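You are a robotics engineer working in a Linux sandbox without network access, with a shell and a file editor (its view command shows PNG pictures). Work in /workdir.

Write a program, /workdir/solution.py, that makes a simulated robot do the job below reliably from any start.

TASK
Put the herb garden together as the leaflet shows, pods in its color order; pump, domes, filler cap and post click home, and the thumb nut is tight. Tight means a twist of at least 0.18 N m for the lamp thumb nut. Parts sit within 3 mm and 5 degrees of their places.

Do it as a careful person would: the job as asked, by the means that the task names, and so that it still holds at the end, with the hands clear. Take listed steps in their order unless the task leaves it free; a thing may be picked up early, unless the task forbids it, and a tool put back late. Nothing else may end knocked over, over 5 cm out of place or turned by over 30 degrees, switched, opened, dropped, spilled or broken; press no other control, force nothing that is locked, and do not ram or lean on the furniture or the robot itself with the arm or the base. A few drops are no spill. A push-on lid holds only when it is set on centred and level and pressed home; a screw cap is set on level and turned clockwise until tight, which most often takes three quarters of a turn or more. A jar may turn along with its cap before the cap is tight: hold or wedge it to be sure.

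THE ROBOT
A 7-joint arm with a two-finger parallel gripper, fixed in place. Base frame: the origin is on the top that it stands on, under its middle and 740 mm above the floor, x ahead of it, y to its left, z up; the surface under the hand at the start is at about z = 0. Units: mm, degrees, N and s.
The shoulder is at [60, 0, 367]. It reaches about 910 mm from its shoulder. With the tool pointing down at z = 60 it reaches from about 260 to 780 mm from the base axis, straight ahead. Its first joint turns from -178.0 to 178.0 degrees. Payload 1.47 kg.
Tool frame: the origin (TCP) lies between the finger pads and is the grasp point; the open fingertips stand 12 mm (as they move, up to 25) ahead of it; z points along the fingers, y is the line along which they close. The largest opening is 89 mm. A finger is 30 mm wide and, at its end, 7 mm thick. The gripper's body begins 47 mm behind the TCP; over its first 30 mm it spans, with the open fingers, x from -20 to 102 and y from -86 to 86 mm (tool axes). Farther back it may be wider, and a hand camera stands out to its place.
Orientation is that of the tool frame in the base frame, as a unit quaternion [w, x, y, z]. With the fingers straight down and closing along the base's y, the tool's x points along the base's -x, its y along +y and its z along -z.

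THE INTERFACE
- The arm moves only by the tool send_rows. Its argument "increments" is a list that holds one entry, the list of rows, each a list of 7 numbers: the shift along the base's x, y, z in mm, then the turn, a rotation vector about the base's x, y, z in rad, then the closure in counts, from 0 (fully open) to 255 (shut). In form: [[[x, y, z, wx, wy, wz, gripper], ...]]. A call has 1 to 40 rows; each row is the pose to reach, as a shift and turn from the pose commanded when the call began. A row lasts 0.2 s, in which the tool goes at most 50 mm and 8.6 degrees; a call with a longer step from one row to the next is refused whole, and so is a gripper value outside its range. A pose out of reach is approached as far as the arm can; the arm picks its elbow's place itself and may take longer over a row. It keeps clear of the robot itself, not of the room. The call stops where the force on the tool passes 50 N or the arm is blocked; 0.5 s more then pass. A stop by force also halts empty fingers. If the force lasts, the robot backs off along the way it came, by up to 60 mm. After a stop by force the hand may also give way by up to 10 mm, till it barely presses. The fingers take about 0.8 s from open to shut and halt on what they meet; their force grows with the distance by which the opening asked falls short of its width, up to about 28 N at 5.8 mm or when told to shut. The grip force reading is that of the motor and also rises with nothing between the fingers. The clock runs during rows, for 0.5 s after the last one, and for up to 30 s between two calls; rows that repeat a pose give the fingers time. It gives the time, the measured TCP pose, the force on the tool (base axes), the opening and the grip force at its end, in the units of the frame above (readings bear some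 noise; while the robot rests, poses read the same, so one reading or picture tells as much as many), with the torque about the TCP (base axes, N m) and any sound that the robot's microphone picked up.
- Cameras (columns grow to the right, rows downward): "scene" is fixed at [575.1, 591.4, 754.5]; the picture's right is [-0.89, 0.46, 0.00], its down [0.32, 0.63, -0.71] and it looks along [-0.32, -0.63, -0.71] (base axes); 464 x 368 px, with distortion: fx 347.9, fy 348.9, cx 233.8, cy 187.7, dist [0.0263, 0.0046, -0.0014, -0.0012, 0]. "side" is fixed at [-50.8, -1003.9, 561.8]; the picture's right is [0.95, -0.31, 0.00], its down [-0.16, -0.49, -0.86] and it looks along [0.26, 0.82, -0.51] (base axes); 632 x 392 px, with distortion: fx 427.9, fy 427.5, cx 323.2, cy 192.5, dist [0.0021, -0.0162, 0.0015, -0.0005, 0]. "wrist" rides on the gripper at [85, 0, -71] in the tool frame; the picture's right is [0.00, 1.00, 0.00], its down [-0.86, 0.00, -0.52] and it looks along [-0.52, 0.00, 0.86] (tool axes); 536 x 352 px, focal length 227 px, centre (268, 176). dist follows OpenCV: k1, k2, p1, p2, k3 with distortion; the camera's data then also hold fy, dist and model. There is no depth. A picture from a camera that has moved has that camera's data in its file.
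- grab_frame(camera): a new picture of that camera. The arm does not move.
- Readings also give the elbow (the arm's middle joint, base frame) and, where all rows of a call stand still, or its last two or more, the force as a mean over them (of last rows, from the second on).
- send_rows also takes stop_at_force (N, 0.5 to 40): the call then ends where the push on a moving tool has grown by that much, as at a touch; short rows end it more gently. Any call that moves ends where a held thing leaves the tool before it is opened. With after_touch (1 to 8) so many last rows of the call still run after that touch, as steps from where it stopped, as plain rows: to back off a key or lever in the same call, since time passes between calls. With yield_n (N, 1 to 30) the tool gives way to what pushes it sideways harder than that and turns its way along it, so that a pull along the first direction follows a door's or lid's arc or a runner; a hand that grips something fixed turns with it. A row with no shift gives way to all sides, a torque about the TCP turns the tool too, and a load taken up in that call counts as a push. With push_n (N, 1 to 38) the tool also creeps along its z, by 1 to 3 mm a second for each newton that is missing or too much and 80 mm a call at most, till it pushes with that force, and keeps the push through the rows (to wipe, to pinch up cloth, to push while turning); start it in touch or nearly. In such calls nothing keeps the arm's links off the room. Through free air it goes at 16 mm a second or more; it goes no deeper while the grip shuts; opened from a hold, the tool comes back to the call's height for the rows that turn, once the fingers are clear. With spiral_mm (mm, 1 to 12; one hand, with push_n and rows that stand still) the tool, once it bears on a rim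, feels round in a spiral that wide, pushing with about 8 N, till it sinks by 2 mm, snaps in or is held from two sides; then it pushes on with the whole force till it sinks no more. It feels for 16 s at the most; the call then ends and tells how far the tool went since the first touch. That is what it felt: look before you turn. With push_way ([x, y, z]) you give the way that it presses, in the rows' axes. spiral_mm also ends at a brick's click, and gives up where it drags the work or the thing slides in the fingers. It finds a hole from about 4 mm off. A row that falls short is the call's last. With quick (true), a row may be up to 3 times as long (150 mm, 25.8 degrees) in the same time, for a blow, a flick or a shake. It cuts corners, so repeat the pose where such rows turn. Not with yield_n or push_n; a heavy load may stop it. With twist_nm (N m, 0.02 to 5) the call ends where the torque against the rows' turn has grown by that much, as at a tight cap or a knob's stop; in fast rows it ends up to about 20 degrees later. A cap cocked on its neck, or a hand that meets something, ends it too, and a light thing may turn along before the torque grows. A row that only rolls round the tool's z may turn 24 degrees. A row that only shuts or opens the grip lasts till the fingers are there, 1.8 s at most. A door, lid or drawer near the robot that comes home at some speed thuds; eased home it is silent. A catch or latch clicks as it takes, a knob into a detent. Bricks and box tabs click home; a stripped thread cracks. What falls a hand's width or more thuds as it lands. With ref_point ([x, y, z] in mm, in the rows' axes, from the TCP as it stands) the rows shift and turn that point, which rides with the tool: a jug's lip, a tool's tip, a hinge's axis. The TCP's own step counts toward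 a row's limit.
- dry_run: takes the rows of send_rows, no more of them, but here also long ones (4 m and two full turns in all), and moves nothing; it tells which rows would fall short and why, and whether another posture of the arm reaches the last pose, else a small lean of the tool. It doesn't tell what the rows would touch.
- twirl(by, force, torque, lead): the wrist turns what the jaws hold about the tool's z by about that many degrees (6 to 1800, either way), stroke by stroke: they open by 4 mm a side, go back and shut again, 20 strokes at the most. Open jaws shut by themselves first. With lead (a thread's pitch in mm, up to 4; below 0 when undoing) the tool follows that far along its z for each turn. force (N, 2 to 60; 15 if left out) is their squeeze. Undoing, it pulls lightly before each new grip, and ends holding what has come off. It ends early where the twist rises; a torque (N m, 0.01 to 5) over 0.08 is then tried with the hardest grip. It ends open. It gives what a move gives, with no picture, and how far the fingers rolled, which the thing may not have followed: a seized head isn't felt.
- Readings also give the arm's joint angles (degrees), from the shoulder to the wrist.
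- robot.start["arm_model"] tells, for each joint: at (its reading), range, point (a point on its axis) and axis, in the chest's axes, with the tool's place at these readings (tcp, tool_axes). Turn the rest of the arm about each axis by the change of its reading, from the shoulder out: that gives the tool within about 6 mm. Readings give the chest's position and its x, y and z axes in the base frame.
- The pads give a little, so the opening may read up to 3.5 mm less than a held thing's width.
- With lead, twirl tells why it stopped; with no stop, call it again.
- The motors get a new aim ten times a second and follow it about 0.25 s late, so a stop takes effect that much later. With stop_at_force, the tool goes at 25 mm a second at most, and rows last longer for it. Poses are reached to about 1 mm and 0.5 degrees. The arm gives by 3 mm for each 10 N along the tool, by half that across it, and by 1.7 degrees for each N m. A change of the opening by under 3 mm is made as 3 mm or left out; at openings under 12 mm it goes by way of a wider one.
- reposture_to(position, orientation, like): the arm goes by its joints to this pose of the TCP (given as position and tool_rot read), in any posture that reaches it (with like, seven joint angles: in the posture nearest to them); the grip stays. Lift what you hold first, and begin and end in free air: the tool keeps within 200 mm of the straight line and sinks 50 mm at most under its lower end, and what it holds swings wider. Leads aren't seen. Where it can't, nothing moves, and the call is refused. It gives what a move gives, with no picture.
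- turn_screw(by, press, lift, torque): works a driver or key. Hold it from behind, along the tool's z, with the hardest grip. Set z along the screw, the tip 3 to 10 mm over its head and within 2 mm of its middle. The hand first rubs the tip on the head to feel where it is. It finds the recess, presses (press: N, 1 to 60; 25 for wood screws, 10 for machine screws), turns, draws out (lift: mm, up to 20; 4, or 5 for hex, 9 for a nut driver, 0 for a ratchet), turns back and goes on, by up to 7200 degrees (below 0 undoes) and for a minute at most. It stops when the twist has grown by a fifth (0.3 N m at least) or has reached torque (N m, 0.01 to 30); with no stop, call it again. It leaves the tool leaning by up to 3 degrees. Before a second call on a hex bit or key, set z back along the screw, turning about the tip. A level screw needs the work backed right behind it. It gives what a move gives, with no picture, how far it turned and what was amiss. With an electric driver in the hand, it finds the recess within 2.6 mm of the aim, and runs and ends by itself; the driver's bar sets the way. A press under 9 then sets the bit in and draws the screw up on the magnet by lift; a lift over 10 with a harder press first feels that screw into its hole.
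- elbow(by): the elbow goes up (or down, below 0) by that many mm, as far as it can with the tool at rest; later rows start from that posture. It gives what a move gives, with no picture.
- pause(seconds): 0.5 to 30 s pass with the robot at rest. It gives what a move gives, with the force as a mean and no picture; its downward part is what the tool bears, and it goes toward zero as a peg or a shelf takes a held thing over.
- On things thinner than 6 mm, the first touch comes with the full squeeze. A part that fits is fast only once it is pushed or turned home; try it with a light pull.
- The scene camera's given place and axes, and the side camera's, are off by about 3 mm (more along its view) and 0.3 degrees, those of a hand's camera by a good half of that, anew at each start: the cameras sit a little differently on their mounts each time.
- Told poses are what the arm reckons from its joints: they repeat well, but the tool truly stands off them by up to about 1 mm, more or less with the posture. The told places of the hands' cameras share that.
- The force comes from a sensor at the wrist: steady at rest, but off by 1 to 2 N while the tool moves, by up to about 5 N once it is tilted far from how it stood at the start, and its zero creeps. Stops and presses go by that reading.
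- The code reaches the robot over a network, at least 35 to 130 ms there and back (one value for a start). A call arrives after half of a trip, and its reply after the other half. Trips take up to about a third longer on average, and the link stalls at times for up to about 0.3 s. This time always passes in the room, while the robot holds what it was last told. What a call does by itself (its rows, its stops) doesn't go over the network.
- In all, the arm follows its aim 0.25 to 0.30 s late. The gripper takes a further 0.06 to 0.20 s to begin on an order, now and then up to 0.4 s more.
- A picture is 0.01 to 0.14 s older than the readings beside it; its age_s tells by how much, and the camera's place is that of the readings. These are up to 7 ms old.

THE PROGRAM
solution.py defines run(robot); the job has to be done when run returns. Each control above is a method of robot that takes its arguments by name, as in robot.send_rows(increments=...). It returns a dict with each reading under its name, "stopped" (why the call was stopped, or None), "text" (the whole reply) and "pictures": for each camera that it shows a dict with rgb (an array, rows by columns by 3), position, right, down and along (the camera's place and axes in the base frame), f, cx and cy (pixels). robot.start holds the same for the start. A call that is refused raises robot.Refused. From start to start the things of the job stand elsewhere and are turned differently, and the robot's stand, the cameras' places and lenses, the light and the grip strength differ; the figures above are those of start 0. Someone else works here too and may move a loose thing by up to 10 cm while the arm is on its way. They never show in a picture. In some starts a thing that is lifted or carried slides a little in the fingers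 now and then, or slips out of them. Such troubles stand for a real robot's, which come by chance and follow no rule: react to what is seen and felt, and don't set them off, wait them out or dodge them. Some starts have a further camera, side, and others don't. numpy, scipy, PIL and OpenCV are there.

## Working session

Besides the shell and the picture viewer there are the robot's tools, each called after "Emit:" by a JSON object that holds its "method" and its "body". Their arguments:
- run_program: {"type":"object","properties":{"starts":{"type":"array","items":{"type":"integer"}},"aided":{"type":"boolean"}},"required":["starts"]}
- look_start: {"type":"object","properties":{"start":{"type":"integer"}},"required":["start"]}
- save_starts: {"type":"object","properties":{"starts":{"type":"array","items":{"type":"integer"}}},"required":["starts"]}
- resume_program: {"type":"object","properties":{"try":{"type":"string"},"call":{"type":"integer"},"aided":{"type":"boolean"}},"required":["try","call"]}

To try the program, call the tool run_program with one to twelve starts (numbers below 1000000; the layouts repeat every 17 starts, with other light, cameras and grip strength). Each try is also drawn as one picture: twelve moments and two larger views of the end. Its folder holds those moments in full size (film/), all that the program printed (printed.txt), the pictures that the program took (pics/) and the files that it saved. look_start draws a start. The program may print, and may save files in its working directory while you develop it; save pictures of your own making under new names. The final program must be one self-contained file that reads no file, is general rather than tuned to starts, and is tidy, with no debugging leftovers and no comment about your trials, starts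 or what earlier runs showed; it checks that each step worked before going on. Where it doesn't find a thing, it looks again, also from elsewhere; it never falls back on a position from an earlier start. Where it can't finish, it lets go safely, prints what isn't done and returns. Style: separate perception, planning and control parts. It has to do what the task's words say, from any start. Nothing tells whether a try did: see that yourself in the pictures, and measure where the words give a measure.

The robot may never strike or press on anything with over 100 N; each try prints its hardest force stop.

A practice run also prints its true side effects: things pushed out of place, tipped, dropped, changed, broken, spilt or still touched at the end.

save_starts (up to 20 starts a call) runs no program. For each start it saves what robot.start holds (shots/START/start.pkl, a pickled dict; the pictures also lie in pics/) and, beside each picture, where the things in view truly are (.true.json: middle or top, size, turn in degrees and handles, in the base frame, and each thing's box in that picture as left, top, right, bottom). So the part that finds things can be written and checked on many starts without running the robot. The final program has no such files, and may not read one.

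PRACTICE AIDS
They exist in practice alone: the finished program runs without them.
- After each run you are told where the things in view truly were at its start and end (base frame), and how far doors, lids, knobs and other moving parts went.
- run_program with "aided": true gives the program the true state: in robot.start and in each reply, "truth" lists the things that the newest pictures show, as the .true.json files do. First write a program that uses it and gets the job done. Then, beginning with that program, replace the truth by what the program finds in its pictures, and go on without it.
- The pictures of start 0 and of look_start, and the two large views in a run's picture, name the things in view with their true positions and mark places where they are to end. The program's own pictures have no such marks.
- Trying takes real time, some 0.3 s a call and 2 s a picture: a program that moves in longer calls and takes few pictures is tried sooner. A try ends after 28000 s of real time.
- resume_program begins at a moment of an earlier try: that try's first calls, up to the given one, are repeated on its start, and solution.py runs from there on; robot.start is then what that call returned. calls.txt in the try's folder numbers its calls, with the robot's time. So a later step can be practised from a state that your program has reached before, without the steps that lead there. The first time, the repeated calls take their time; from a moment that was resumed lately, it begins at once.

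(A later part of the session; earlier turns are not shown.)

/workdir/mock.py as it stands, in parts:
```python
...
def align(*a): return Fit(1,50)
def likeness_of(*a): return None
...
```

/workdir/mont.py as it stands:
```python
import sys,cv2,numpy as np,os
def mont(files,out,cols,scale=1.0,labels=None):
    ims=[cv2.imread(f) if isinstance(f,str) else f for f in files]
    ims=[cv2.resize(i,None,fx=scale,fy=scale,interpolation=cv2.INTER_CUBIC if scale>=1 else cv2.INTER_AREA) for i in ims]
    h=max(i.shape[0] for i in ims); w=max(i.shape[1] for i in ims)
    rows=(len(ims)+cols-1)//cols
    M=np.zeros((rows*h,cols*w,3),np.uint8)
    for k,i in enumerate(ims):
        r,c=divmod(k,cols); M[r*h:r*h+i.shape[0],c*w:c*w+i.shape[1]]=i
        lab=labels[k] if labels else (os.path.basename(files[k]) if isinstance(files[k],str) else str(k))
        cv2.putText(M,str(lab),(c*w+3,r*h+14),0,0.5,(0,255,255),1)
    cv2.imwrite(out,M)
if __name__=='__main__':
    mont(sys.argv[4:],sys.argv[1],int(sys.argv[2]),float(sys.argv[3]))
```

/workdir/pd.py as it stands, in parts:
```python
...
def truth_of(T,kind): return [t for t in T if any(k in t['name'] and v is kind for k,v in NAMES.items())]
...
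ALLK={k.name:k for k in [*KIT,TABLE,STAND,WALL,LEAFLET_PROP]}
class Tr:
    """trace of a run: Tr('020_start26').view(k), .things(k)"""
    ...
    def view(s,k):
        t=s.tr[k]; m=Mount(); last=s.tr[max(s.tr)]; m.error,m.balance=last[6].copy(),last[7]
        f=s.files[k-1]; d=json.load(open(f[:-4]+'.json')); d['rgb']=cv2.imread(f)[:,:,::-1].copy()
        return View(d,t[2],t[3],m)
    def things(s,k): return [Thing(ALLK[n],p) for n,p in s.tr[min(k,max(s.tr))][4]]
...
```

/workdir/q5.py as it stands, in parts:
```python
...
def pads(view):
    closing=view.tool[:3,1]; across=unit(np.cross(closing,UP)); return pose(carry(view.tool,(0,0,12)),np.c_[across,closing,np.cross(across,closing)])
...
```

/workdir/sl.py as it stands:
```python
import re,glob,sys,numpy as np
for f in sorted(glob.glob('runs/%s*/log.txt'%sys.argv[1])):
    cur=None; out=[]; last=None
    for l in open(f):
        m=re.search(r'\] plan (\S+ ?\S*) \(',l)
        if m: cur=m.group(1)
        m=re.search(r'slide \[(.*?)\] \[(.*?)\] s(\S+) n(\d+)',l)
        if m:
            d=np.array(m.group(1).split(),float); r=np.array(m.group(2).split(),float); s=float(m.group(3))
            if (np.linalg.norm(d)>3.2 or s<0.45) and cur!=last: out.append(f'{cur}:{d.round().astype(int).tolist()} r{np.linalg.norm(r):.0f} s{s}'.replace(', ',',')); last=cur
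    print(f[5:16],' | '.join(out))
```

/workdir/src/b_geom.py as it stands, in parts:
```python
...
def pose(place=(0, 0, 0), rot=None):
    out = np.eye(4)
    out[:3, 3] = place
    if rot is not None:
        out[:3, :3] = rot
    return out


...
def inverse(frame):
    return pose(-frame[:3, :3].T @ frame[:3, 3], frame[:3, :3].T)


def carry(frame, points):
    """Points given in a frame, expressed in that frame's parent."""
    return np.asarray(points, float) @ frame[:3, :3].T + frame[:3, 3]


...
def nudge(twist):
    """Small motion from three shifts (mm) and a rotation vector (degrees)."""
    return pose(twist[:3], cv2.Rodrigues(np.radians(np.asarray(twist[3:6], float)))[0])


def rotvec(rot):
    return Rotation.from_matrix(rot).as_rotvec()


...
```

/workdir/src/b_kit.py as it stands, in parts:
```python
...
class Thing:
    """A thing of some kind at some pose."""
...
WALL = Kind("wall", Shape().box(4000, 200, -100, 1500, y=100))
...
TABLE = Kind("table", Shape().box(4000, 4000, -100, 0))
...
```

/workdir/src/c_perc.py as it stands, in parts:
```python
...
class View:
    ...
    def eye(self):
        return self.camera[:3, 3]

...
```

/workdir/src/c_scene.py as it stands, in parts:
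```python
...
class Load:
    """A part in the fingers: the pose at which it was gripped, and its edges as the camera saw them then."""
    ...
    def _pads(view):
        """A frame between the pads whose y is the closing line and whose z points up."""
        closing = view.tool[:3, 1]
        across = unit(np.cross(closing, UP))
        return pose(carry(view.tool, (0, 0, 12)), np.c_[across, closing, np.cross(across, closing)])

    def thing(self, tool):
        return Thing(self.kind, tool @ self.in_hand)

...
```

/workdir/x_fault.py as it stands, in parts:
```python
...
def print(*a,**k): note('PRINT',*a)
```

```bash
cd /workdir && cat mock.py && cat build.py ed.py && cat p1.py && mkdir -p backup && cp -r src backup/src_034 && ls runs | tail -50
```

```text
"""kinematic mock: python3 mock.py layout [fault ...]; fault = drop:kind:rest | proud:kind | block:kind | jam"""
import sys,os,pickle,glob
os.makedirs('/tmp/mk',exist_ok=True); os.chdir('/tmp/mk')
exec(''.join(open(f).read() for f in sorted(glob.glob('/workdir/src/*.py'))))
KINDS={k.name:k for k in KIT}
def scene_of(n):
    outline,things=pickle.load(open(f'/workdir/sc/{n%17}.pkl','rb')); sc=Scene(outline)
    for name,p in things: sc.add(Thing(KINDS[name],p))
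    return sc
F=[f.replace('_',' ').split(':') for f in sys.argv[2:]]; TRUE=scene_of(int(sys.argv[1]))
def fault(a,k=None):
    for f in F:
        if f[0]==a and (k is None or f[1]==k.name): F.remove(f); return f
class R:
    class Refused(Exception): pass
    def __init__(s):
        s.tool=tool_pose((400,-100,330),90); s.w=88.8; s.c=0; s.held=None; s.t=0; s.parts=TRUE.loose; s.turns=0; s.fast=[]; s.start=s.rep()
    def rep(s,stopped=None,heard=None,f=0):
        x,y,z,w=Rotation.from_matrix(s.tool[:3,:3]).as_quat(); j=easiest_posture(s.tool)[1]; s.j=j if j is not None else s.j; s.t+=1
        if s.held: s.held[0].pose=s.tool@s.held[1]
        return {'time':s.t,'tool_rot':[w,x,y,z],'position':s.tool[:3,3].tolist(),'joint angles':s.j,'gripper_width':s.w,'force':[0,0,f],'stopped':stopped,'heard':heard}
    def step(s): return globals().get('_STEP',[None])[0] or next(st for st in J.steps if not st.done)
    def floor(s):
        if s.held:
            p=Thing(s.held[0].kind,s.tool@s.held[1]); t=s.step().target.pose
            low=p.pose[2,3]-t[2,3]-(10 if p.kind is NUT else 1.4*(p.kind in CLICKING)) if apart(p.pose,t)<5 else carry(p.pose,p.kind.skin)[:,2].min()
            return s.tool[2,3]-low+(20 if getattr(s,'blocked',0) and apart(p.pose,t)<5 else 0)
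        for p in s.parts:
            tip=carry(s.tool,(0,0,fingertip(s.w)))
            if s.w<15 and p.kind is s.step().kind and p.kind in CROWNS and np.linalg.norm(tip[:2]-p.pose[:2,3])<20: return s.tool[2,3]-(tip[2]-abs(s.tool[2,0])*14-p.pose[2,3]-CROWNS[p.kind][1])
        return -1e9
    def send_rows(s,increments,stop_at_force=None,**k):
        rows=np.array(increments[0]); assert 1<=len(rows)<=40; T=s.tool; c=rows[-1,6]
        d=np.diff(np.vstack([np.zeros(6),rows[:,:6]]),axis=0); assert np.linalg.norm(d[:,:3],axis=1).max()<=50 and np.degrees(np.linalg.norm(d[:,3:],axis=1)).max()<12
        if c!=s.c:
            s.c=c; s.w=float(np.interp(c,(0,150,200,255),(88.8,36.4,19.6,0)))
            if s.held and s.w>s.held[2]:
                if fault('proud',s.held[0].kind): s.held[0].pose=raised(s.held[0].pose,8)
                if s.tool[2,3]>100 and apart(s.held[0].pose,s.step().target.pose)>8 and carry(s.held[0].pose,s.held[0].kind.skin)[:,2].min()>20: p=s.held[0]; p.pose=free_spots(TRUE,p,p.kind.rests[p.kind is GAUGE or p.kind is POST])[1].pose
                s.held=None; s.blocked=0
            elif c in (255,counts_for(42)):
                for p in s.parts:
                    if p.kind is s.step().kind and p.distance(np.array([carry(s.tool,(0,0,z)) for z in (5,10,15,20)])).min()<9 and s.tool[2,3]<carry(p.pose,p.kind.skin)[:,2].max()+20: s.w=G[0].width-1; s.held=(p,inverse(s.tool)@p.pose,s.w); s.blocked=fault('block',p.kind)
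        fl=s.floor(); s.tool=pose(T[:3,3]+rows[-1,:3],cv2.Rodrigues(rows[-1,3:6])[0]@T[:3,:3])
        if s.held and rows[-1,2]>50:
            f=fault('drop',s.held[0].kind)
            if f: p=s.held[0]; p.pose=free_spots(TRUE,p,p.kind.rests[int(f[2])])[1].pose; s.held=None; s.w=0; return s.rep('held thing left')
        if s.tool[2,3]<fl-1e-6:
            s.tool[2,3]=fl
            if stop_at_force: return s.rep('the force changed by as much as was asked')
            st=s.step()
            if st.kind in CLICKING and not getattr(s,'blocked',0) and (not s.held or st.kind is not DOME): return s.rep(None,'snap')
            return s.rep(f=50)
        return s.rep()
    def reposture_to(s,position,orientation,like): s.tool=forward(np.array(like))[3]; return s.rep()
    def grab_frame(s,camera): return {'pictures':{'wrist':None}}
    def twirl(s,by,torque,lead):
        p=s.held[0] if s.held else next(p for p in s.parts if p.kind is NUT); s.held=None; s.w=44; s.c=counts_for(44); s.turns=max(0,s.turns+by)
        p.pose=raised(s.step().target.pose,max(0,10-s.turns/180))
        return s.rep('twist rose' if s.turns>=1800 or fault('jam') else 'no room' if fault('room') else None)
class View:
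    def __init__(s,pic,tool,opening,mount): s.tool=tool
def sight_again(scene,thing,views,shift=4):
    ok=any(p.kind is thing.kind and np.linalg.norm(p.middle-thing.middle)<5 for p in ROB.parts); return Sighting(Thing(thing.kind,thing.pose),ok*1.,Fit(ok*1.,50))
def align(*a): return Fit(1,50)
def likeness_of(*a): return None
Load.follow=lambda s,v:None
def read_table(scene,views,*a,**k):
    for p in ROB.parts:
        if scene.lacking([p.kind]) and not any(t.kind is p.kind and np.linalg.norm(p.middle-t.middle)<15 for t in scene.things): scene.add(Thing(p.kind,p.pose))
def find_again(*a): return True
def look_in_holder(*a): pass
class Seeker:
    def __init__(s,scene,kind,views): s.scene,s.kind,s.clues=scene,kind,views
    def sightings(s,c,rad,n):
        return [Sighting(Thing(p.kind,p.pose),.6,Fit(.6,50)) for p in ROB.parts if p.kind is s.kind and np.linalg.norm(p.middle[:2]-np.array(c)[:2])<rad and not any(t.kind is p.kind and np.linalg.norm(p.middle-t.middle)<15 for t in s.scene.things)]
def _survey(self):
    global J; J=self; self.scene=scene_of(int(sys.argv[1])); self.steps=leaflet_steps(self.scene.first(TANK),POD_COLOURS)
Job.survey=_survey
G=[None]; _tk=Job.take
def _take(self,t,**k): G[0]=t.grip; return _tk(self,t,**k)
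Job.take=_take
exec(open('/workdir/x_debug.py').read().replace("_log=open('log.txt'","_log=open('log%s.txt'%sys.argv[1]").replace("; pickle.dump(_TR,open('trace.pkl','wb'))",""))
if fault('fault'): exec(open('/workdir/x_fault.py').read())
ROB=R(); run(ROB)
import sys,glob
parts=[f for f in sorted(glob.glob('/workdir/src/*.py')) if not (len(sys.argv)>1 and '/g_' in f and 'nojob' in sys.argv)]
s=''.join(open(f).read() for f in parts)
for a in sys.argv[1:]:
    if a.endswith('.py'): s+='\n\n'+open(a).read()
open('/workdir/solution.py','w').write(s); print(len(s.split('\n')),'lines')
def sub(p,*pairs):
    p='/workdir/'+p; s=open(p).read()
    for a,b in pairs:
        assert s.count(a)==1,(s.count(a),a)
        s=s.replace(a,b)
    open(p,'w').write(s)
def cut(p,a,b,new):
    p='/workdir/'+p; s=open(p).read(); i=s.index(a); j=s.index(b,i) if b else len(s); open(p,'w').write(s[:i]+new+s[j:])
exec(open('/workdir/pd.py').read())
for n in map(int,sys.argv[1:]):
    sc=scene_of(n); out=[]; t0=time.time(); J=easiest_posture(tool_pose((400,0,350),90))[1]; LIT=[Thing(TABLE,upright(0,0,66))]
    for step in leaflet_steps(sc.built[0],POD_COLOURS):
        kind=step.kind
        if not sc.all_of(kind):
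            step.part=Thing(kind,step.target.pose); sc.built.append(step.part); out.append(kind.name[:4]+':none'); continue
        for k in range(3):
            t1=time.time(); best=plan_step(sc,step,sc.loose_of(kind))
            if best is None: out.append(kind.name[:4]+':FAIL'); bp=[p for p in sc.loose if p.kind is kind][0]; break
            bp=best.part; t2=time.time(); put=plan_put(sc.without(bp),kind,best.grip,best.target)
            r1=route(J,best.pick.way_in[-1],Hand(best.grip.wide),sc.things+LIT)
            if not r1: print("NR",J,easiest_posture(best.pick.way_in[-1]),forward(J)[3][:3,3],best.pick.way_in[-1][:3,3],to_polar(forward(J)[3],J[6]),to_polar(best.pick.way_in[-1],easiest_posture(best.pick.way_in[-1])[1][6]),Hand(best.grip.wide).gaps(forward(J)[3],sc.things+LIT,25).min(),Hand(best.grip.wide).gaps(best.pick.way_in[-1],sc.things+LIT,25).min())
            J1=easiest_posture(best.pick.way_out[-1])[1]
            r2=route(J1,put.way_in[-1],Hand(best.grip.width,kind,inverse(best.grip.frame)),[t for t in sc.things if t is not bp]+LIT)
            J=easiest_posture(put.way_out[-1])[1]; st=not best.target.is_seat
            if best.strain>1.5 or st or not r1 or not r2 or time.time()-t1>8:
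              out.append('%s%s:%.1f/%d%s%s'%(kind.name[:4],'(stage)' if st else '',best.strain,round(180-lean_of(best.grip.frame)),'' if r1 else ' NOROUTE1','' if r2 else ' NOROUTE2')+('' if time.time()-t1<8 else '[%d+%ds]'%(t2-t1,time.time()-t2)))
            if not st: break
            bp.pose=best.target.pose
        sc.loose.remove(bp); bp.pose=step.target.pose; sc.built.append(bp); step.part=bp
        if kind in CROWNS:
            pr=plan_touch(sc,step)
            if not pr or pr.strain>1.5 or lean_of(pr.tool)<179: out.append('press-%s:%s'%(kind.name[:4],pr and '%.1f/%d'%(pr.strain,round(180-lean_of(pr.tool)))))
    print(n,round(time.time()-t0),' '.join(out),flush=True)
022_start40
022_start41
022_start43
023_start34
024_start36
025_start34
025_start35
025_start39
025_start40
025_start41
025_start43
026_start34
026_start35
026_start39
026_start40
026_start41
026_start43
027_start41
028_start41
029_start44
029_start45
029_start46
029_start47
029_start48
029_start49
029_start50
029_start51
030_start44
030_start45
030_start46
030_start47
030_start48
030_start49
030_start50
030_start51
031_start48
032_start48
033_start48
034_start52
034_start53
034_start54
034_start55
034_start56
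034_start57
034_start58
034_start59
034_start60
034_start61
034_start62
034_start63
```

```bash
cd /workdir && python3 sl.py 034; cat runs/034_start53/log.txt | cut -c1-200 | head -150
```

```text
034_start52 deck:[0,0,0] r0 s0.18
034_start53 pump:[2,-1,-7] r1 s0.7 | dome 2:[1,-1,-4] r3 s0.71 | dome 3:[1,-2,-4] r4 s0.71
034_start54 basket 2:[0,0,0] r0 s0.43 | gauge:[2,3,0] r2 s0.84
034_start55 
034_start56 
034_start57 
034_start58 
034_start59 basket 4:[-3,-2,-1] r3 s0.83
034_start60 
034_start61 dome 2:[2,-1,1] r2 s0.34 | post:[1,-8,-1] r3 s0.75 | lamp:[0,3,-2] r0 s0.61
034_start62 post:[3,2,1] r2 s0.73
034_start63 basket 1:[1,0,1] r2 s0.37 | post:[0,-6,0] r2 s0.64
[  40  192] survey 13 pics lack [] ['green pod', 'purple pod', 'yellow pod', 'red pod'] mount [0.57, -0.09, 1.28, -0.24, 0.0, 0.12]
[  40  222] plan pump ('2.3 tilt 32 at', [254.0, -781.0], 'stage lean 0', 'lean 0')
[  76 1136]   sight pic 14 pump m0.00 s0.10 n48 d [-1.9  0.8] 0.7
[  76 1136] PRINT pump: the part is not where it was
[  76 1136]  look_for pump [ 254.3 -781.2   20. ]
[  86 1148]   garden pic 16 True s0.00 n0 tank [0. 0.] 0.0 base [0. 0.]
[  86 1174]    cand pic 16 2 views pump m0.62 s0.72 [ 225. -725.   20.] lean 0
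[  86 1174]    cand pic 16 2 views pump m0.62 s0.72 [ 225. -725.   20.] lean 0
[  86 1174]    cand pic 16 2 views pump m0.47 s0.21 [ 218. -721.   31.] lean 90
[ 127 1212]    cand pic 19 5 views pump m0.67 s0.57 [ 224. -725.   20.] lean 0
[ 127 1212]    cand pic 19 5 views pump m0.66 s0.57 [ 224. -725.   20.] lean 0
[ 127 1212]  looked; lack []
[ 127 1218] plan pump ('0.9 tilt 12 at', [224.0, -725.0], 'stage lean 0', 'lean 0')
[ 142 1231]   sight pic 20 pump m0.56 s0.80 n60 d [-0.   0.4] -0.1
[ 148 1237]   feel True off [ 0.1 -0.2 -0.9] z38.0 F[0. 0. 0.] w52.1 
[ 152 1242]   grasp z38.6 F[0. 0. 0.] w36.0 
[ 162 1256]   slide [ 2.  -1.1 -6.6] [-0.6  0.1 -0. ] s0.70 n35
[ 167 1263]   feel True off [ 0.1  1.4 -0.1] z65.1 F[ 0. -0.  0.] w36.0 
[ 172 1269]   feel False off [ 0.1 -1.3  7.3] z44.5 F[0. 1. 1.] w36.0 : the force on the
[ 176 1274] plan pump ('0.4 tilt 0 at', [-14.0, -372.0], '', 'lean 0')
[ 183 1283]   sight pic 23 pump m0.53 s0.73 n62 d [-1.5  0.4] -0.2
[ 189 1288]   feel True off [ 0.7 -0.3 -0.2] z39.1 F[ 0. -0.  0.] w67.9 
[ 193 1294]   grasp z40.0 F[ 1. -0.  1.] w52.1 
[ 203 1309]   swing off [ 7.  0. -6. -0.  0.  0.  0.]
[ 203 1311]   slide [-0.1 -0.1 -0.2] [-0.3  0.6  0. ] s0.75 n39
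[ 203 1311]   garden pic 25 True s0.78 n125 tank [0.1 0. ] 0.1 base [0.1 0. ]
[ 211 1320]   feel True off [-0.3 -0.2  1.1] z63.3 F[ 0. -0. -0.] w52.1 
[ 216 1328]   feel False off [-0.2  0.   3.9] z52.1 F[0. 0. 1.] w52.1 : the force on the
[ 223 1343]   bear 22.0 k4.3 moved [-0.1 -0.2 -0.1] [[0,0,3],[-3,1,9],[-2,3,12],[-2,4,17],[-3,2,19],[-4,3,21],[0,0,2]]
[ 227 1349]   garden pic 26 True s0.72 n143 tank [-0.1  0.1] -0.0 base [-0.1  0.1]
[ 227 1349]   sight pic 26 pump m0.94 s0.77 n52 d [-0.4 -0.2] -0.3
[ 227 1349]  press pump
[ 229 1351]   swing off [ 10.   0. -10.   0.  -0.  -0.   0.]
[ 231 1353]   swing off [ 34.   0. -34.   0.  -2.  -0.   1.]
[ 240 1363]   feel False off [-0.2 -0.3  6.4] z67.4 F[-0.  0.  1.] w14.0 : the force on the
[ 248 1377]    reply snap None w 14.3 
[ 249 1378]   bear 40.0 k4.3 moved [-0.4  0.3 -1.2] [[-1,1,6],[-2,2,9],[-2,3,13],[-2,3,16],[-3,4,21],[-3,4,23],[-3,5,27],[-3,5,28],[0,1,1]]
[ 251 1381]   top 0.2 True
[ 251 1381] plan deck ('1.1 tilt 0 at', [311.0, -39.0], '', 'lean 0')
[ 257 1389]   sight pic 27 deck m0.72 s0.72 n142 d [-0.5  0.1] -0.1
[ 267 1397]   feel True off [-0.3 -0.1  0.8] z44.2 F[-0.  0.  0.] w28.0 
[ 271 1402]   grasp z42.9 F[0. 0. 1.] w11.9 
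[ 276 1412]   slide [ 0.7  0.6 -0.1] [-0.2  0.   0.3] s0.79 n96
[ 276 1412]   garden pic 29 True s0.97 n21 tank [0.5 0.1] 0.1 base [0.5 0.1]
[ 281 1419]   feel True off [ 0.9 -0.3  0.3] z135.8 F[ 0. -0. -1.] w11.9 
[ 287 1429]   feel False off [-0.1  0.1  2.9] z122.4 F[ 0.  0. -1.] w11.9 : the force on the
[ 290 1434]   garden pic 30 True s0.72 n181 tank [-0.5 -0.1] 0.2 base [-0.5 -0.1]
[ 290 1434]   sight pic 30 deck m0.55 s0.68 n149 d [ 0.1 -0. ] -0.0
[ 290 1435] plan basket 1 ('0.3 tilt 0 at', [-1.0, -498.0], '', 'lean 0')
[ 296 1441]   sight pic 31 basket m0.61 s0.76 n128 d [-0.1  0.1] 0.0
[ 302 1446]   feel True off [-1.2 -0.2 -0.2] z70.2 F[ 0. -1.  1.] w56.3 
[ 306 1450]   grasp z70.4 F[ 0. -0.  0.] w38.8 
[ 315 1468]   slide [ 0.4 -0.1  0.4] [-0.4 -0.   0. ] s0.75 n84
[ 315 1468]   garden pic 33 True s0.70 n120 tank [0.  0.1] 0.1 base [0.1 0. ]
[ 319 1473]   feel True off [ 0.9 -0.2  0. ] z166.5 F[-0. -0.  0.] w38.8 
[ 327 1489]   feel False off [-0.2 -0.4  3. ] z120.5 F[-0. -0.  1.] w38.8 : the force on the
[ 331 1495]   garden pic 34 True s0.63 n209 tank [-0.3 -0.2] 0.2 base [-0.3 -0.2]
[ 331 1495]   sight pic 34 basket m0.77 s0.69 n99 d [-0.1 -0.6] 0.0
[ 331 1496] plan basket 2 ('0.0 tilt 0 at', [203.0, -527.0], '', 'lean 0')
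[ 336 1502]   sight pic 35 basket m0.64 s0.74 n129 d [0.  0.4] 0.0
[ 342 1507]   feel True off [-0.  -0.3 -0.1] z70.3 F[-0. -1.  1.] w56.0 
[ 346 1511]   grasp z70.1 F[ 0. -0.  1.] w38.8 
[ 354 1527]   slide [ 0.7 -0.5 -0. ] [ 0.1 -0.  -0. ] s0.83 n81
[ 354 1528]   garden pic 37 True s0.67 n255 tank [ 0.5 -0.6] -0.1 base [ 0.6 -0.2]
[ 357 1533]   feel True off [ 0.5 -0.6  0.4] z167.0 F[-0. -0.  0.] w38.8 
[ 365 1546]   feel True off [ 0.2 -0.2  2.6] z120.2 F[-0. -1.  5.] w38.8 
[ 369 1552]   garden pic 38 True s0.64 n361 tank [ 0.1 -0.2] 0.0 base [ 0.1 -0.2]
[ 369 1552]   sight pic 38 basket m0.78 s0.73 n98 d [0.1 0.7] 0.0
[ 369 1552] plan basket 3 ('0.0 tilt 0 at', [113.0, -608.0], '', 'lean 0')
[ 377 1560]   sight pic 39 basket m0.66 s0.68 n128 d [0.4 0.4] 0.0
[ 382 1564]   feel True off [-0.1 -0.1  0.2] z70.6 F[ 0. -0.  1.] w56.0 
[ 386 1568]   grasp z70.0 F[ 0. -1.  0.] w39.2 
[ 395 1582]   swing off [-10.   0.  10.   0.  -1.  -0.   0.]
[ 395 1583]   slide [ 0.7 -0.1 -0.4] [-0.  -0.1 -0. ] s0.81 n83
[ 395 1583]   garden pic 41 True s0.77 n172 tank [-0.6  0.5] -0.1 base [-0.6  0.5]
[ 398 1587]   feel True off [-0.7  0.1  0. ] z166.9 F[-0. -0.  1.] w39.2 
[ 406 1601]   feel False off [-0.2 -0.   2.1] z120.0 F[ 0. -0.  0.] w39.2 : the force on the
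[ 410 1607]   garden pic 42 True s0.67 n315 tank [ 0.  -0.5] -0.0 base [ 0.  -0.5]
[ 410 1607]   sight pic 42 basket m0.65 s0.74 n99 d [-0.2 -0.6] 0.0
[ 410 1607] plan basket 4 ('0.0 tilt 0 at', [215.0, -607.0], '', 'lean 0')
[ 416 1612]   sight pic 43 basket m0.68 s0.72 n129 d [-0. -0.] 0.0
[ 422 1617]   feel True off [-0.  -0.8  0.3] z70.7 F[ 0. -0.  1.] w56.3 
[ 426 1621]   grasp z70.4 F[-0. -0.  1.] w39.2 
[ 434 1636]   slide [-0.3 -0.   0.3] [-0.3  0.2  0. ] s0.69 n85
[ 434 1636]   garden pic 45 True s0.68 n208 tank [ 0.3 -0.2] 0.1 base [ 0.3 -0.1]
[ 438 1641]   feel True off [-0.4 -1.  -0.1] z166.5 F[ 0. -0.  0.] w39.2 
[ 446 1656]   feel False off [0.2 0.6 2.9] z120.5 F[ 0. -1.  1.] w39.2 : the force on the
[ 449 1662]   garden pic 46 True s0.66 n435 tank [0.1 0.2] 0.1 base [0.1 0.2]
[ 449 1662]   sight pic 46 basket m0.79 s0.71 n99 d [0.2 0.4] 0.0
[ 449 1662] plan green pod ('0.4 tilt 0 at', [181.0, -681.0], '', 'lean 0')
[ 455 1668]   sight pic 47 green pod m0.78 s0.88 n87 d [-0.1  0.4] 0.0
[ 462 1674]   feel True off [-0.4 -0.2 -1. ] z78.2 F[-0. -0.  0.] w45.1 
[ 465 1677]   grasp z79.0 F[ 0. -1.  1.] w29.7 
[ 471 1688]   slide [0. 0. 0.] [0. 0. 0.] s0.84 n66
[ 471 1688]   garden pic 49 True s0.64 n250 tank [0.3 0.7] -0.0 base [ 0.4 -0. ]
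[ 476 1693]   feel True off [-0.2  0.2  0.7] z191.2 F[ 0. -0.  1.] w29.7 
[ 486 1709]   feel False off [ 0.6 -0.3  3. ] z133.0 F[-0. -1.  1.] w29.7 : the force on the
[ 489 1714]   garden pic 50 True s0.66 n290 tank [ 0.1 -0. ] -0.1 base [ 0.1 -0. ]
[ 489 1714]   sight pic 50 green pod m0.88 s0.84 n38 d [ 0.7 -0.4] 0.0
[ 489 1715] plan purple pod ('0.0 tilt 0 at', [103.0, -359.0], '', 'lean 0')
[ 494 1721]   sight pic 51 purple pod m0.75 s0.88 n86 d [-0.   0.5] 0.0
[ 500 1726]   feel True off [ 0.3 -0.3 -1. ] z78.2 F[ 0. -0.  0.] w45.8 
[ 504 1730]   grasp z79.5 F[ 0. -0.  1.] w30.1 
[ 513 1744]   slide [0. 0. 0.] [0. 0. 0.] s0.88 n66
[ 513 1744]   garden pic 53 True s0.67 n278 tank [-0.2 -0.5] -0.2 base [-0.1 -0.2]
[ 516 1748]   feel True off [-0.5  0.9 -0.6] z190.4 F[ 0. -0.  0.] w30.1 
[ 525 1762]   feel False off [0.4 0.2 2.8] z133.3 F[ 0. -1.  0.] w30.1 : the force on the
[ 528 1768]   garden pic 54 True s0.59 n423 tank [ 0.1 -0. ] -0.1 base [ 0.1 -0. ]
[ 528 1768]   sight pic 54 purple pod m0.91 s0.86 n38 d [0.6 0.8] 0.0
[ 528 1770] plan yellow pod ('1.5 tilt 12 at', [444.0, -656.0], '', 'lean 0')
[ 540 1784]   sight pic 55 yellow pod m0.79 s0.83 n70 d [0.  0.1] 0.0
[ 546 1789]   feel True off [ 0.1 -0.6 -0.1] z79.6 F[ 0. -1.  1.] w46.9 
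[ 550 1793]   grasp z79.3 F[ 0. -0.  1.] w30.1 
[ 558 1805]   swing off [ 14.   0. -14.   0.  -1.  -0.   1.]
[ 560 1809]   slide [ 0.8 -0.4  0.1] [ 0.1 -0.2 -0.1] s0.88 n61
[ 560 1809]   garden pic 57 True s0.61 n493 tank [ 0.6 -0.6] 0.1 base [-0.  -0.8]
[ 563 1813]   feel True off [ 0.6 -0.5 -0.4] z190.3 F[0. 0. 0.] w30.1 
[ 572 1826]   feel False off [-0.2 -0.8  3.2] z133.4 F[-0. -0.  1.] w30.1 : the force on the
[ 576 1831]   garden pic 58 True s0.61 n531 tank [0.1 0.1] 0.0 base [0.1 0.1]
[ 576 1831]   sight pic 58 yellow pod m0.70 s0.72 n38 d [-0.5 -0.5] 0.0
[ 576 1836] plan red pod ('2.6 tilt 12 at', [500.0, -628.0], '', 'lean 0')
[ 584 1842]   swing off [ 9. -0. -8. -0. -1. -0.  1.]
[ 589 1847]   sight pic 59 red pod m0.83 s0.84 n70 d [0.2 0. ] 0.0
[ 595 1852]   feel True off [-0.4  0.5 -0.8] z78.9 F[ 0. -0.  0.] w45.8 
[ 598 1855]   grasp z79.3 F[ 0. -0.  1.] w30.1 
[ 607 1869]   slide [0. 0. 0.] [0. 0. 0.] s0.87 n65
[ 607 1870]   garden pic 61 True s0.74 n210 tank [-0.   0.8] 0.2 base [0.1 0.9]
[ 611 1874]   feel True off [-0.3  0.1 -0.1] z190.7 F[ 0. -0.  0.] w30.1 
[ 620 1888]   feel False off [ 0.2 -0.5  3.1] z133.4 F[ 0. -0.  1.] w30.1 : the force on the
[ 624 1893]   garden pic 62 True s0.65 n298 tank [-0.  -0.7] 0.1 base [-0.  -0.7]
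[ 624 1893]   sight pic 62 red pod m0.91 s0.77 n38 d [0.1 0.2] 0.0
[ 624 1895] plan dome 1 ('0.3 tilt 0 at', [478.0, 175.0], '', 'lean 0')
[ 634 1905]   sight pic 63 dome m0.37 s0.72 n89 d [0.9 0.2] 0.0
[ 640 1909]   feel True off [ 0.4 -0.1 -1. ] z28.1 F[ 0. -0.  1.] w62.6 
[ 644 1914]   grasp z29.4 F[ 0. -0.  1.] w45.8 
[ 653 1929]   slide [0.7 0.3 0.1] [-0.4  0.1 -0. ] s0.69 n62
[ 653 1929]   garden pic 65 True s0.55 n244 tank [0.6 0.8] -0.1 base [1.4 0.9]
[ 658 1934]   feel True off [ 0.6 -0.1  0.3] z151.6 F[ 0. -0.  0.] w46.9 
[ 666 1953]   feel False off [ 0.6 -0.2  4.1] z125.4 F[ 0. -1.  1.] w46.9 : the force on the
[ 671 1971]   bear 8.0 k6.9 moved [-0.6  1.   0.2] [[0,0,2],[-1,0,6],[-1,0,6],[-1,0,8],[0,0,1]]
[ 674 1977]   garden pic 66 True s0.54 n268 tank [-0.5 -0.1] 0.2 base [-0.5 -0.1]
[ 674 1977]   sight pic 66 dome m0.83 s0.63 n67 d [-0.4  0.5] 0.0
[ 674 1977]  press dome 1
[ 684 1991]   feel False off [0.1 0.  6.2] z158.5 F[ 0. -0.  1.] w0.0 : the force on the
[ 695 2026]    reply snap None w 0.0 
[ 696 2029]   bear 40.0 k6.8 moved [-0.8 -1.  -1. ] [[0,0,3],[-1,0,6],[-1,0,7],[0,0,9],[-2,0,12],[-1,0,14],[-1,1,16],[-2,0,18],[-2,1,20],[-2,1,22],[-1,2,23],[0,0,1]]
[ 698 2032]   top 0.2 True
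[ 698 2033] plan dome 2 ('0.1 tilt 0 at', [345.0, 228.0], '', 'lean 0')
[ 704 2040]   sight pic 67 dome m0.52 s0.69 n89 d [0.  0.2] 0.0
[ 711 2045]   feel True off [-0.5 -0.6  0.1] z29.2 F[-0. -0.  0.] w62.6 
```

```bash
cd /workdir && cat runs/034_start52/log.txt | cut -c1-220 | head -90
```

```text
[   9    8]   swing off [ 7. -1. -7.  0. -1.  0.  1.]
[  66 1169] survey 17 pics lack [] ['green pod', 'purple pod', 'yellow pod', 'red pod'] mount [-0.16, 1.79, -1.78, 0.11, -0.01, -0.1]
[  66 1175] plan pump ('1.0 tilt 0 at', [642.0, -389.0], '', 'lean 0')
[  83 1190]   sight pic 18 pump m0.70 s0.68 n62 d [-0.5  0.9] -0.6
[  91 1198]   feel True off [-0.1  0.3 -1.1] z38.2 F[ 0. -0.  0.] w68.0 
[  95 1203]   grasp z39.5 F[ 0. -0.  0.] w52.1 
[ 105 1217]   slide [0. 0. 0.] [0. 0. 0.] s0.86 n30
[ 105 1217]   garden pic 20 True s0.56 n126 tank [0.2 0.4] -0.1 base [0.2 0.4]
[ 113 1227]   feel True off [-0.3  0.3  0.6] z62.1 F[ 0. -0. -1.] w52.1 
[ 122 1243]   feel False off [-0.1 -0.3  4.2] z51.7 F[-0. -0.  0.] w52.1 : the force on the
[ 129 1254]    reply snap None w 52.1 
[ 131 1257]   bear 22.0 k5.1 moved [-0.4  0.1 -1.1] [[-1,0,3],[-3,0,8],[-2,0,11],[-3,0,14],[-4,0,17],[-4,0,17],[0,0,0]]
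[ 134 1262] plan deck ('0.6 tilt 0 at', [257.0, 214.0], '', 'lean 0')
[ 143 1273]   sight pic 21 deck m0.90 s0.73 n142 d [-0.3  0.5] -0.0
[ 152 1279]   feel True off [ 0.1  0.6 -0.1] z43.3 F[ 0. -0.  0.] w27.9 
[ 155 1285]   grasp z43.3 F[-0. -0.  1.] w12.0 
[ 166 1303]   swing off [ 8. -0. -8.  0. -0. -0.  0.]
[ 166 1304]   slide [0. 0. 0.] [0. 0. 0.] s0.18 n97
[ 166 1304]   garden pic 23 True s0.62 n31 tank [-0.6 -0.6] 0.1 base [-0.6 -0.6]
[ 171 1311]   feel True off [ 0.1 -0.2  0.1] z135.9 F[-1. -1.  1.] w12.0 
[ 175 1318]   feel False off [-0.2 -0.3 15.9] z135.7 F[ 1. -1. -2.] w12.0 : the force on the
[ 181 1329]   feel True off [ 0.8 -0.5  1.3] z137.1 F[ 4. -5. -2.] w12.0 
[ 185 1337]   feel False off [ 0.   0.  16.1] z135.9 F[ 1. -1. -2.] w12.0 : the force on the
[ 191 1347]   feel False off [-1.4  0.9  2.1] z137.9 F[-1.  1. -2.] w12.0 : the force on the
[ 194 1352]   feel True off [0.2 0.6 0.6] z136.4 F[-0.  2. -0.] w12.0 
[ 197 1360]   feel False off [ 0.4  0.2 16. ] z135.8 F[-0.  3. -1.] w12.0 : the force on the
[ 203 1371]   feel True off [-0.9 -0.8  0.1] z135.9 F[-3. -1. -0.] w12.0 
[ 206 1379]   feel False off [-0.4 -0.4 16.3] z136.1 F[-4. -3. -1.] w12.0 : the force on the
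[ 208 1381] PRINT deck: the deck does not go into the tank
[ 209 1385]   slide [0. 0. 0.] [0. 0. 0.] s0.20 n99
[ 209 1385]   garden pic 24 False s0.06 n31 tank [0. 0.] 0.0 base [0. 0.]
[ 212 1391]   find_again tank False [0. 0. 0.]
[ 212 1391] PRINT deck: the garden is not where it was
[ 212 1391] PRINT deck: there is no room to set the part down
[ 215 1397]   slide [0. 0. 0.] [0. 0. 0.] s0.23 n99
[ 215 1397]   garden pic 26 False s0.12 n21 tank [0. 0.] 0.0 base [0. 0.]
[ 218 1403]   find_again tank False [0. 0. 0.]
[ 218 1403] PRINT deck: the garden is not where it was
[ 221 1408]   slide [0. 0. 0.] [0. 0. 0.] s0.20 n98
[ 221 1408]   garden pic 28 False s0.06 n31 tank [0. 0.] 0.0 base [0. 0.]
[ 224 1416]   find_again tank False [0. 0. 0.]
[ 224 1416] PRINT deck: the garden is not where it was
[ 224 1416] PRINT deck: there is no room to set the part down
[ 228 1423]   slide [0. 0. 0.] [0. 0. 0.] s0.24 n99
[ 228 1423]   garden pic 30 False s0.07 n21 tank [0. 0.] 0.0 base [0. 0.]
[ 231 1428]   find_again tank False [0. 0. 0.]
[ 231 1428] PRINT deck: the garden is not where it was
[ 234 1433]   slide [0. 0. 0.] [0. 0. 0.] s0.23 n99
[ 234 1433]   garden pic 32 False s0.07 n21 tank [0. 0.] 0.0 base [0. 0.]
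[ 237 1440]   find_again tank False [0. 0. 0.]
[ 237 1440] PRINT deck: the garden is not where it was
[ 237 1440] PRINT deck: there is no room to set the part down
[ 242 1448]   slide [0. 0. 0.] [0. 0. 0.] s0.23 n99
[ 242 1448]   garden pic 34 False s0.05 n21 tank [0. 0.] 0.0 base [0. 0.]
[ 245 1454]   find_again tank False [0. 0. 0.]
[ 245 1454] PRINT deck: the garden is not where it was
[ 249 1460]   slide [0. 0. 0.] [0. 0. 0.] s0.23 n99
[ 249 1460]   garden pic 36 False s0.07 n21 tank [0. 0.] 0.0 base [0. 0.]
[ 252 1466]   find_again tank False [0. 0. 0.]
[ 252 1466] PRINT deck: the garden is not where it was
[ 252 1466] PRINT deck: there is no room to set the part down
[ 252 1466] PRINT standing down: there is no room to set the part down
[ 252 1466] PRINT standing down: there is no room to set the part down
[ 252 1466] PRINT standing down: there is no room to set the part down
[ 269 1492]   feel False off [  1.1  -0.9 141.6] z141.6 F[ 1. -2. -1.] w12.0 : the force on the
[ 273 1497] PRINT Not done: deck, basket 1, basket 2, basket 3, basket 4, green pod, purple pod, yellow pod, red pod, dome 1, dome 2, dome 3, dome 4, gauge, filler cap, post, lamp, thumb nut.
```

```bash
cd /workdir
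cat > t70.py <<'E'
"""in-hand slide estimates against the truth"""
exec(open('/workdir/pd.py').read())
def from_tool(view):
    own=copy.copy(view); own.told,own.tool,own.gripper=inverse(view.tool)@view.told,np.eye(4),Thing(view.gripper.kind,np.eye(4)); return own
def cases(runs):
    for r in runs:
        for d in sorted(glob.glob('/workdir/runs/'+r)):
            if not os.path.exists(d+'/trace.pkl'): continue
            T=Tr(os.path.basename(d))
            for k in sorted(T.tr):
                if T.tr[k][5] and k-1 in T.tr and not T.tr[k-1][5]:
                    ks=[k]
                    while ks[-1]+1 in T.tr and T.tr[ks[-1]+1][5]: ks.append(ks[-1]+1)
                    yield T,k-1,ks[:3]
def true_in_tool(T,k,kind,near):
    tt=[t for t in truth_of(T.tr[k][8] or [],kind)]
    if not tt: return None
    t=min(tt,key=lambda t:np.linalg.norm(np.array(t['centre'])-near))
    return (carry(inverse(T.tr[k][2]),t['centre']),t.get('tilt',0)) if np.linalg.norm(np.array(t['centre'])-near)<30 else None
def load_of(T,k0):
    kind=ALLK[T.tr[k0+1][5][0]]; L=Load.__new__(Load); L.kind=kind; L.in_hand=L.gripped=T.tr[k0+1][5][1]; v=T.view(k0)
    others=[t for t in T.things(k0+1) if t.kind not in (TABLE,WALL)]
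    seen=L.thing(v.tool); align([seen],[v],others,L._pads(v),(1.5,.5,1.5,.5,1.5,.5)); L.likeness=likeness_of(seen,v,others); L.slide=np.eye(4)
    return L
if __name__=='__main__':
  out=[]
  for T,k0,ks in cases(sys.argv[1:]):
    L=load_of(T,k0); a=true_in_tool(T,k0,L.kind,L.thing(T.tr[k0][2]).middle)
    for k in ks:
        v=T.view(k); pads=inverse(v.tool)@L._pads(v); w=from_tool(v); res=[]
        b=true_in_tool(T,k,L.kind,L.thing(v.tool).middle)
        def tried(start,doubt):
            seen=Thing(L.likeness,pads@nudge(start)@inverse(pads)); f=align([seen],[w],[],pads,doubt); m=carry(L.gripped,L.kind.middle)
            return f.support,f.count,(carry(seen.pose,m)-m)@pads[:3,:3],np.degrees(rotvec((inverse(pads)@seen.pose@pads)[:3,:3]))
        res.append(tried(np.zeros(6),(.8,.4,.8,.3,.4,.3)))
        for sink,piv in itertools.product((0,8,16),(0,-12,12)): res.append(tried((0,0,-sink,0,piv,0),(3,.5,6,4,6,.4)))
        out.append((os.path.basename(T.d),k,k-k0,L.kind.name,None if a is None or b is None else ((b[0]-a[0])@pads[:3,:3],b[1]),res))
  pickle.dump(out,open('/tmp/t70.pkl','wb')); print(len(out))
E
time timeout 550 python3 t70.py '034_*'
```

```text
177
real	0m43.621s
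user	1m5.389s
sys	0m1.480s
```

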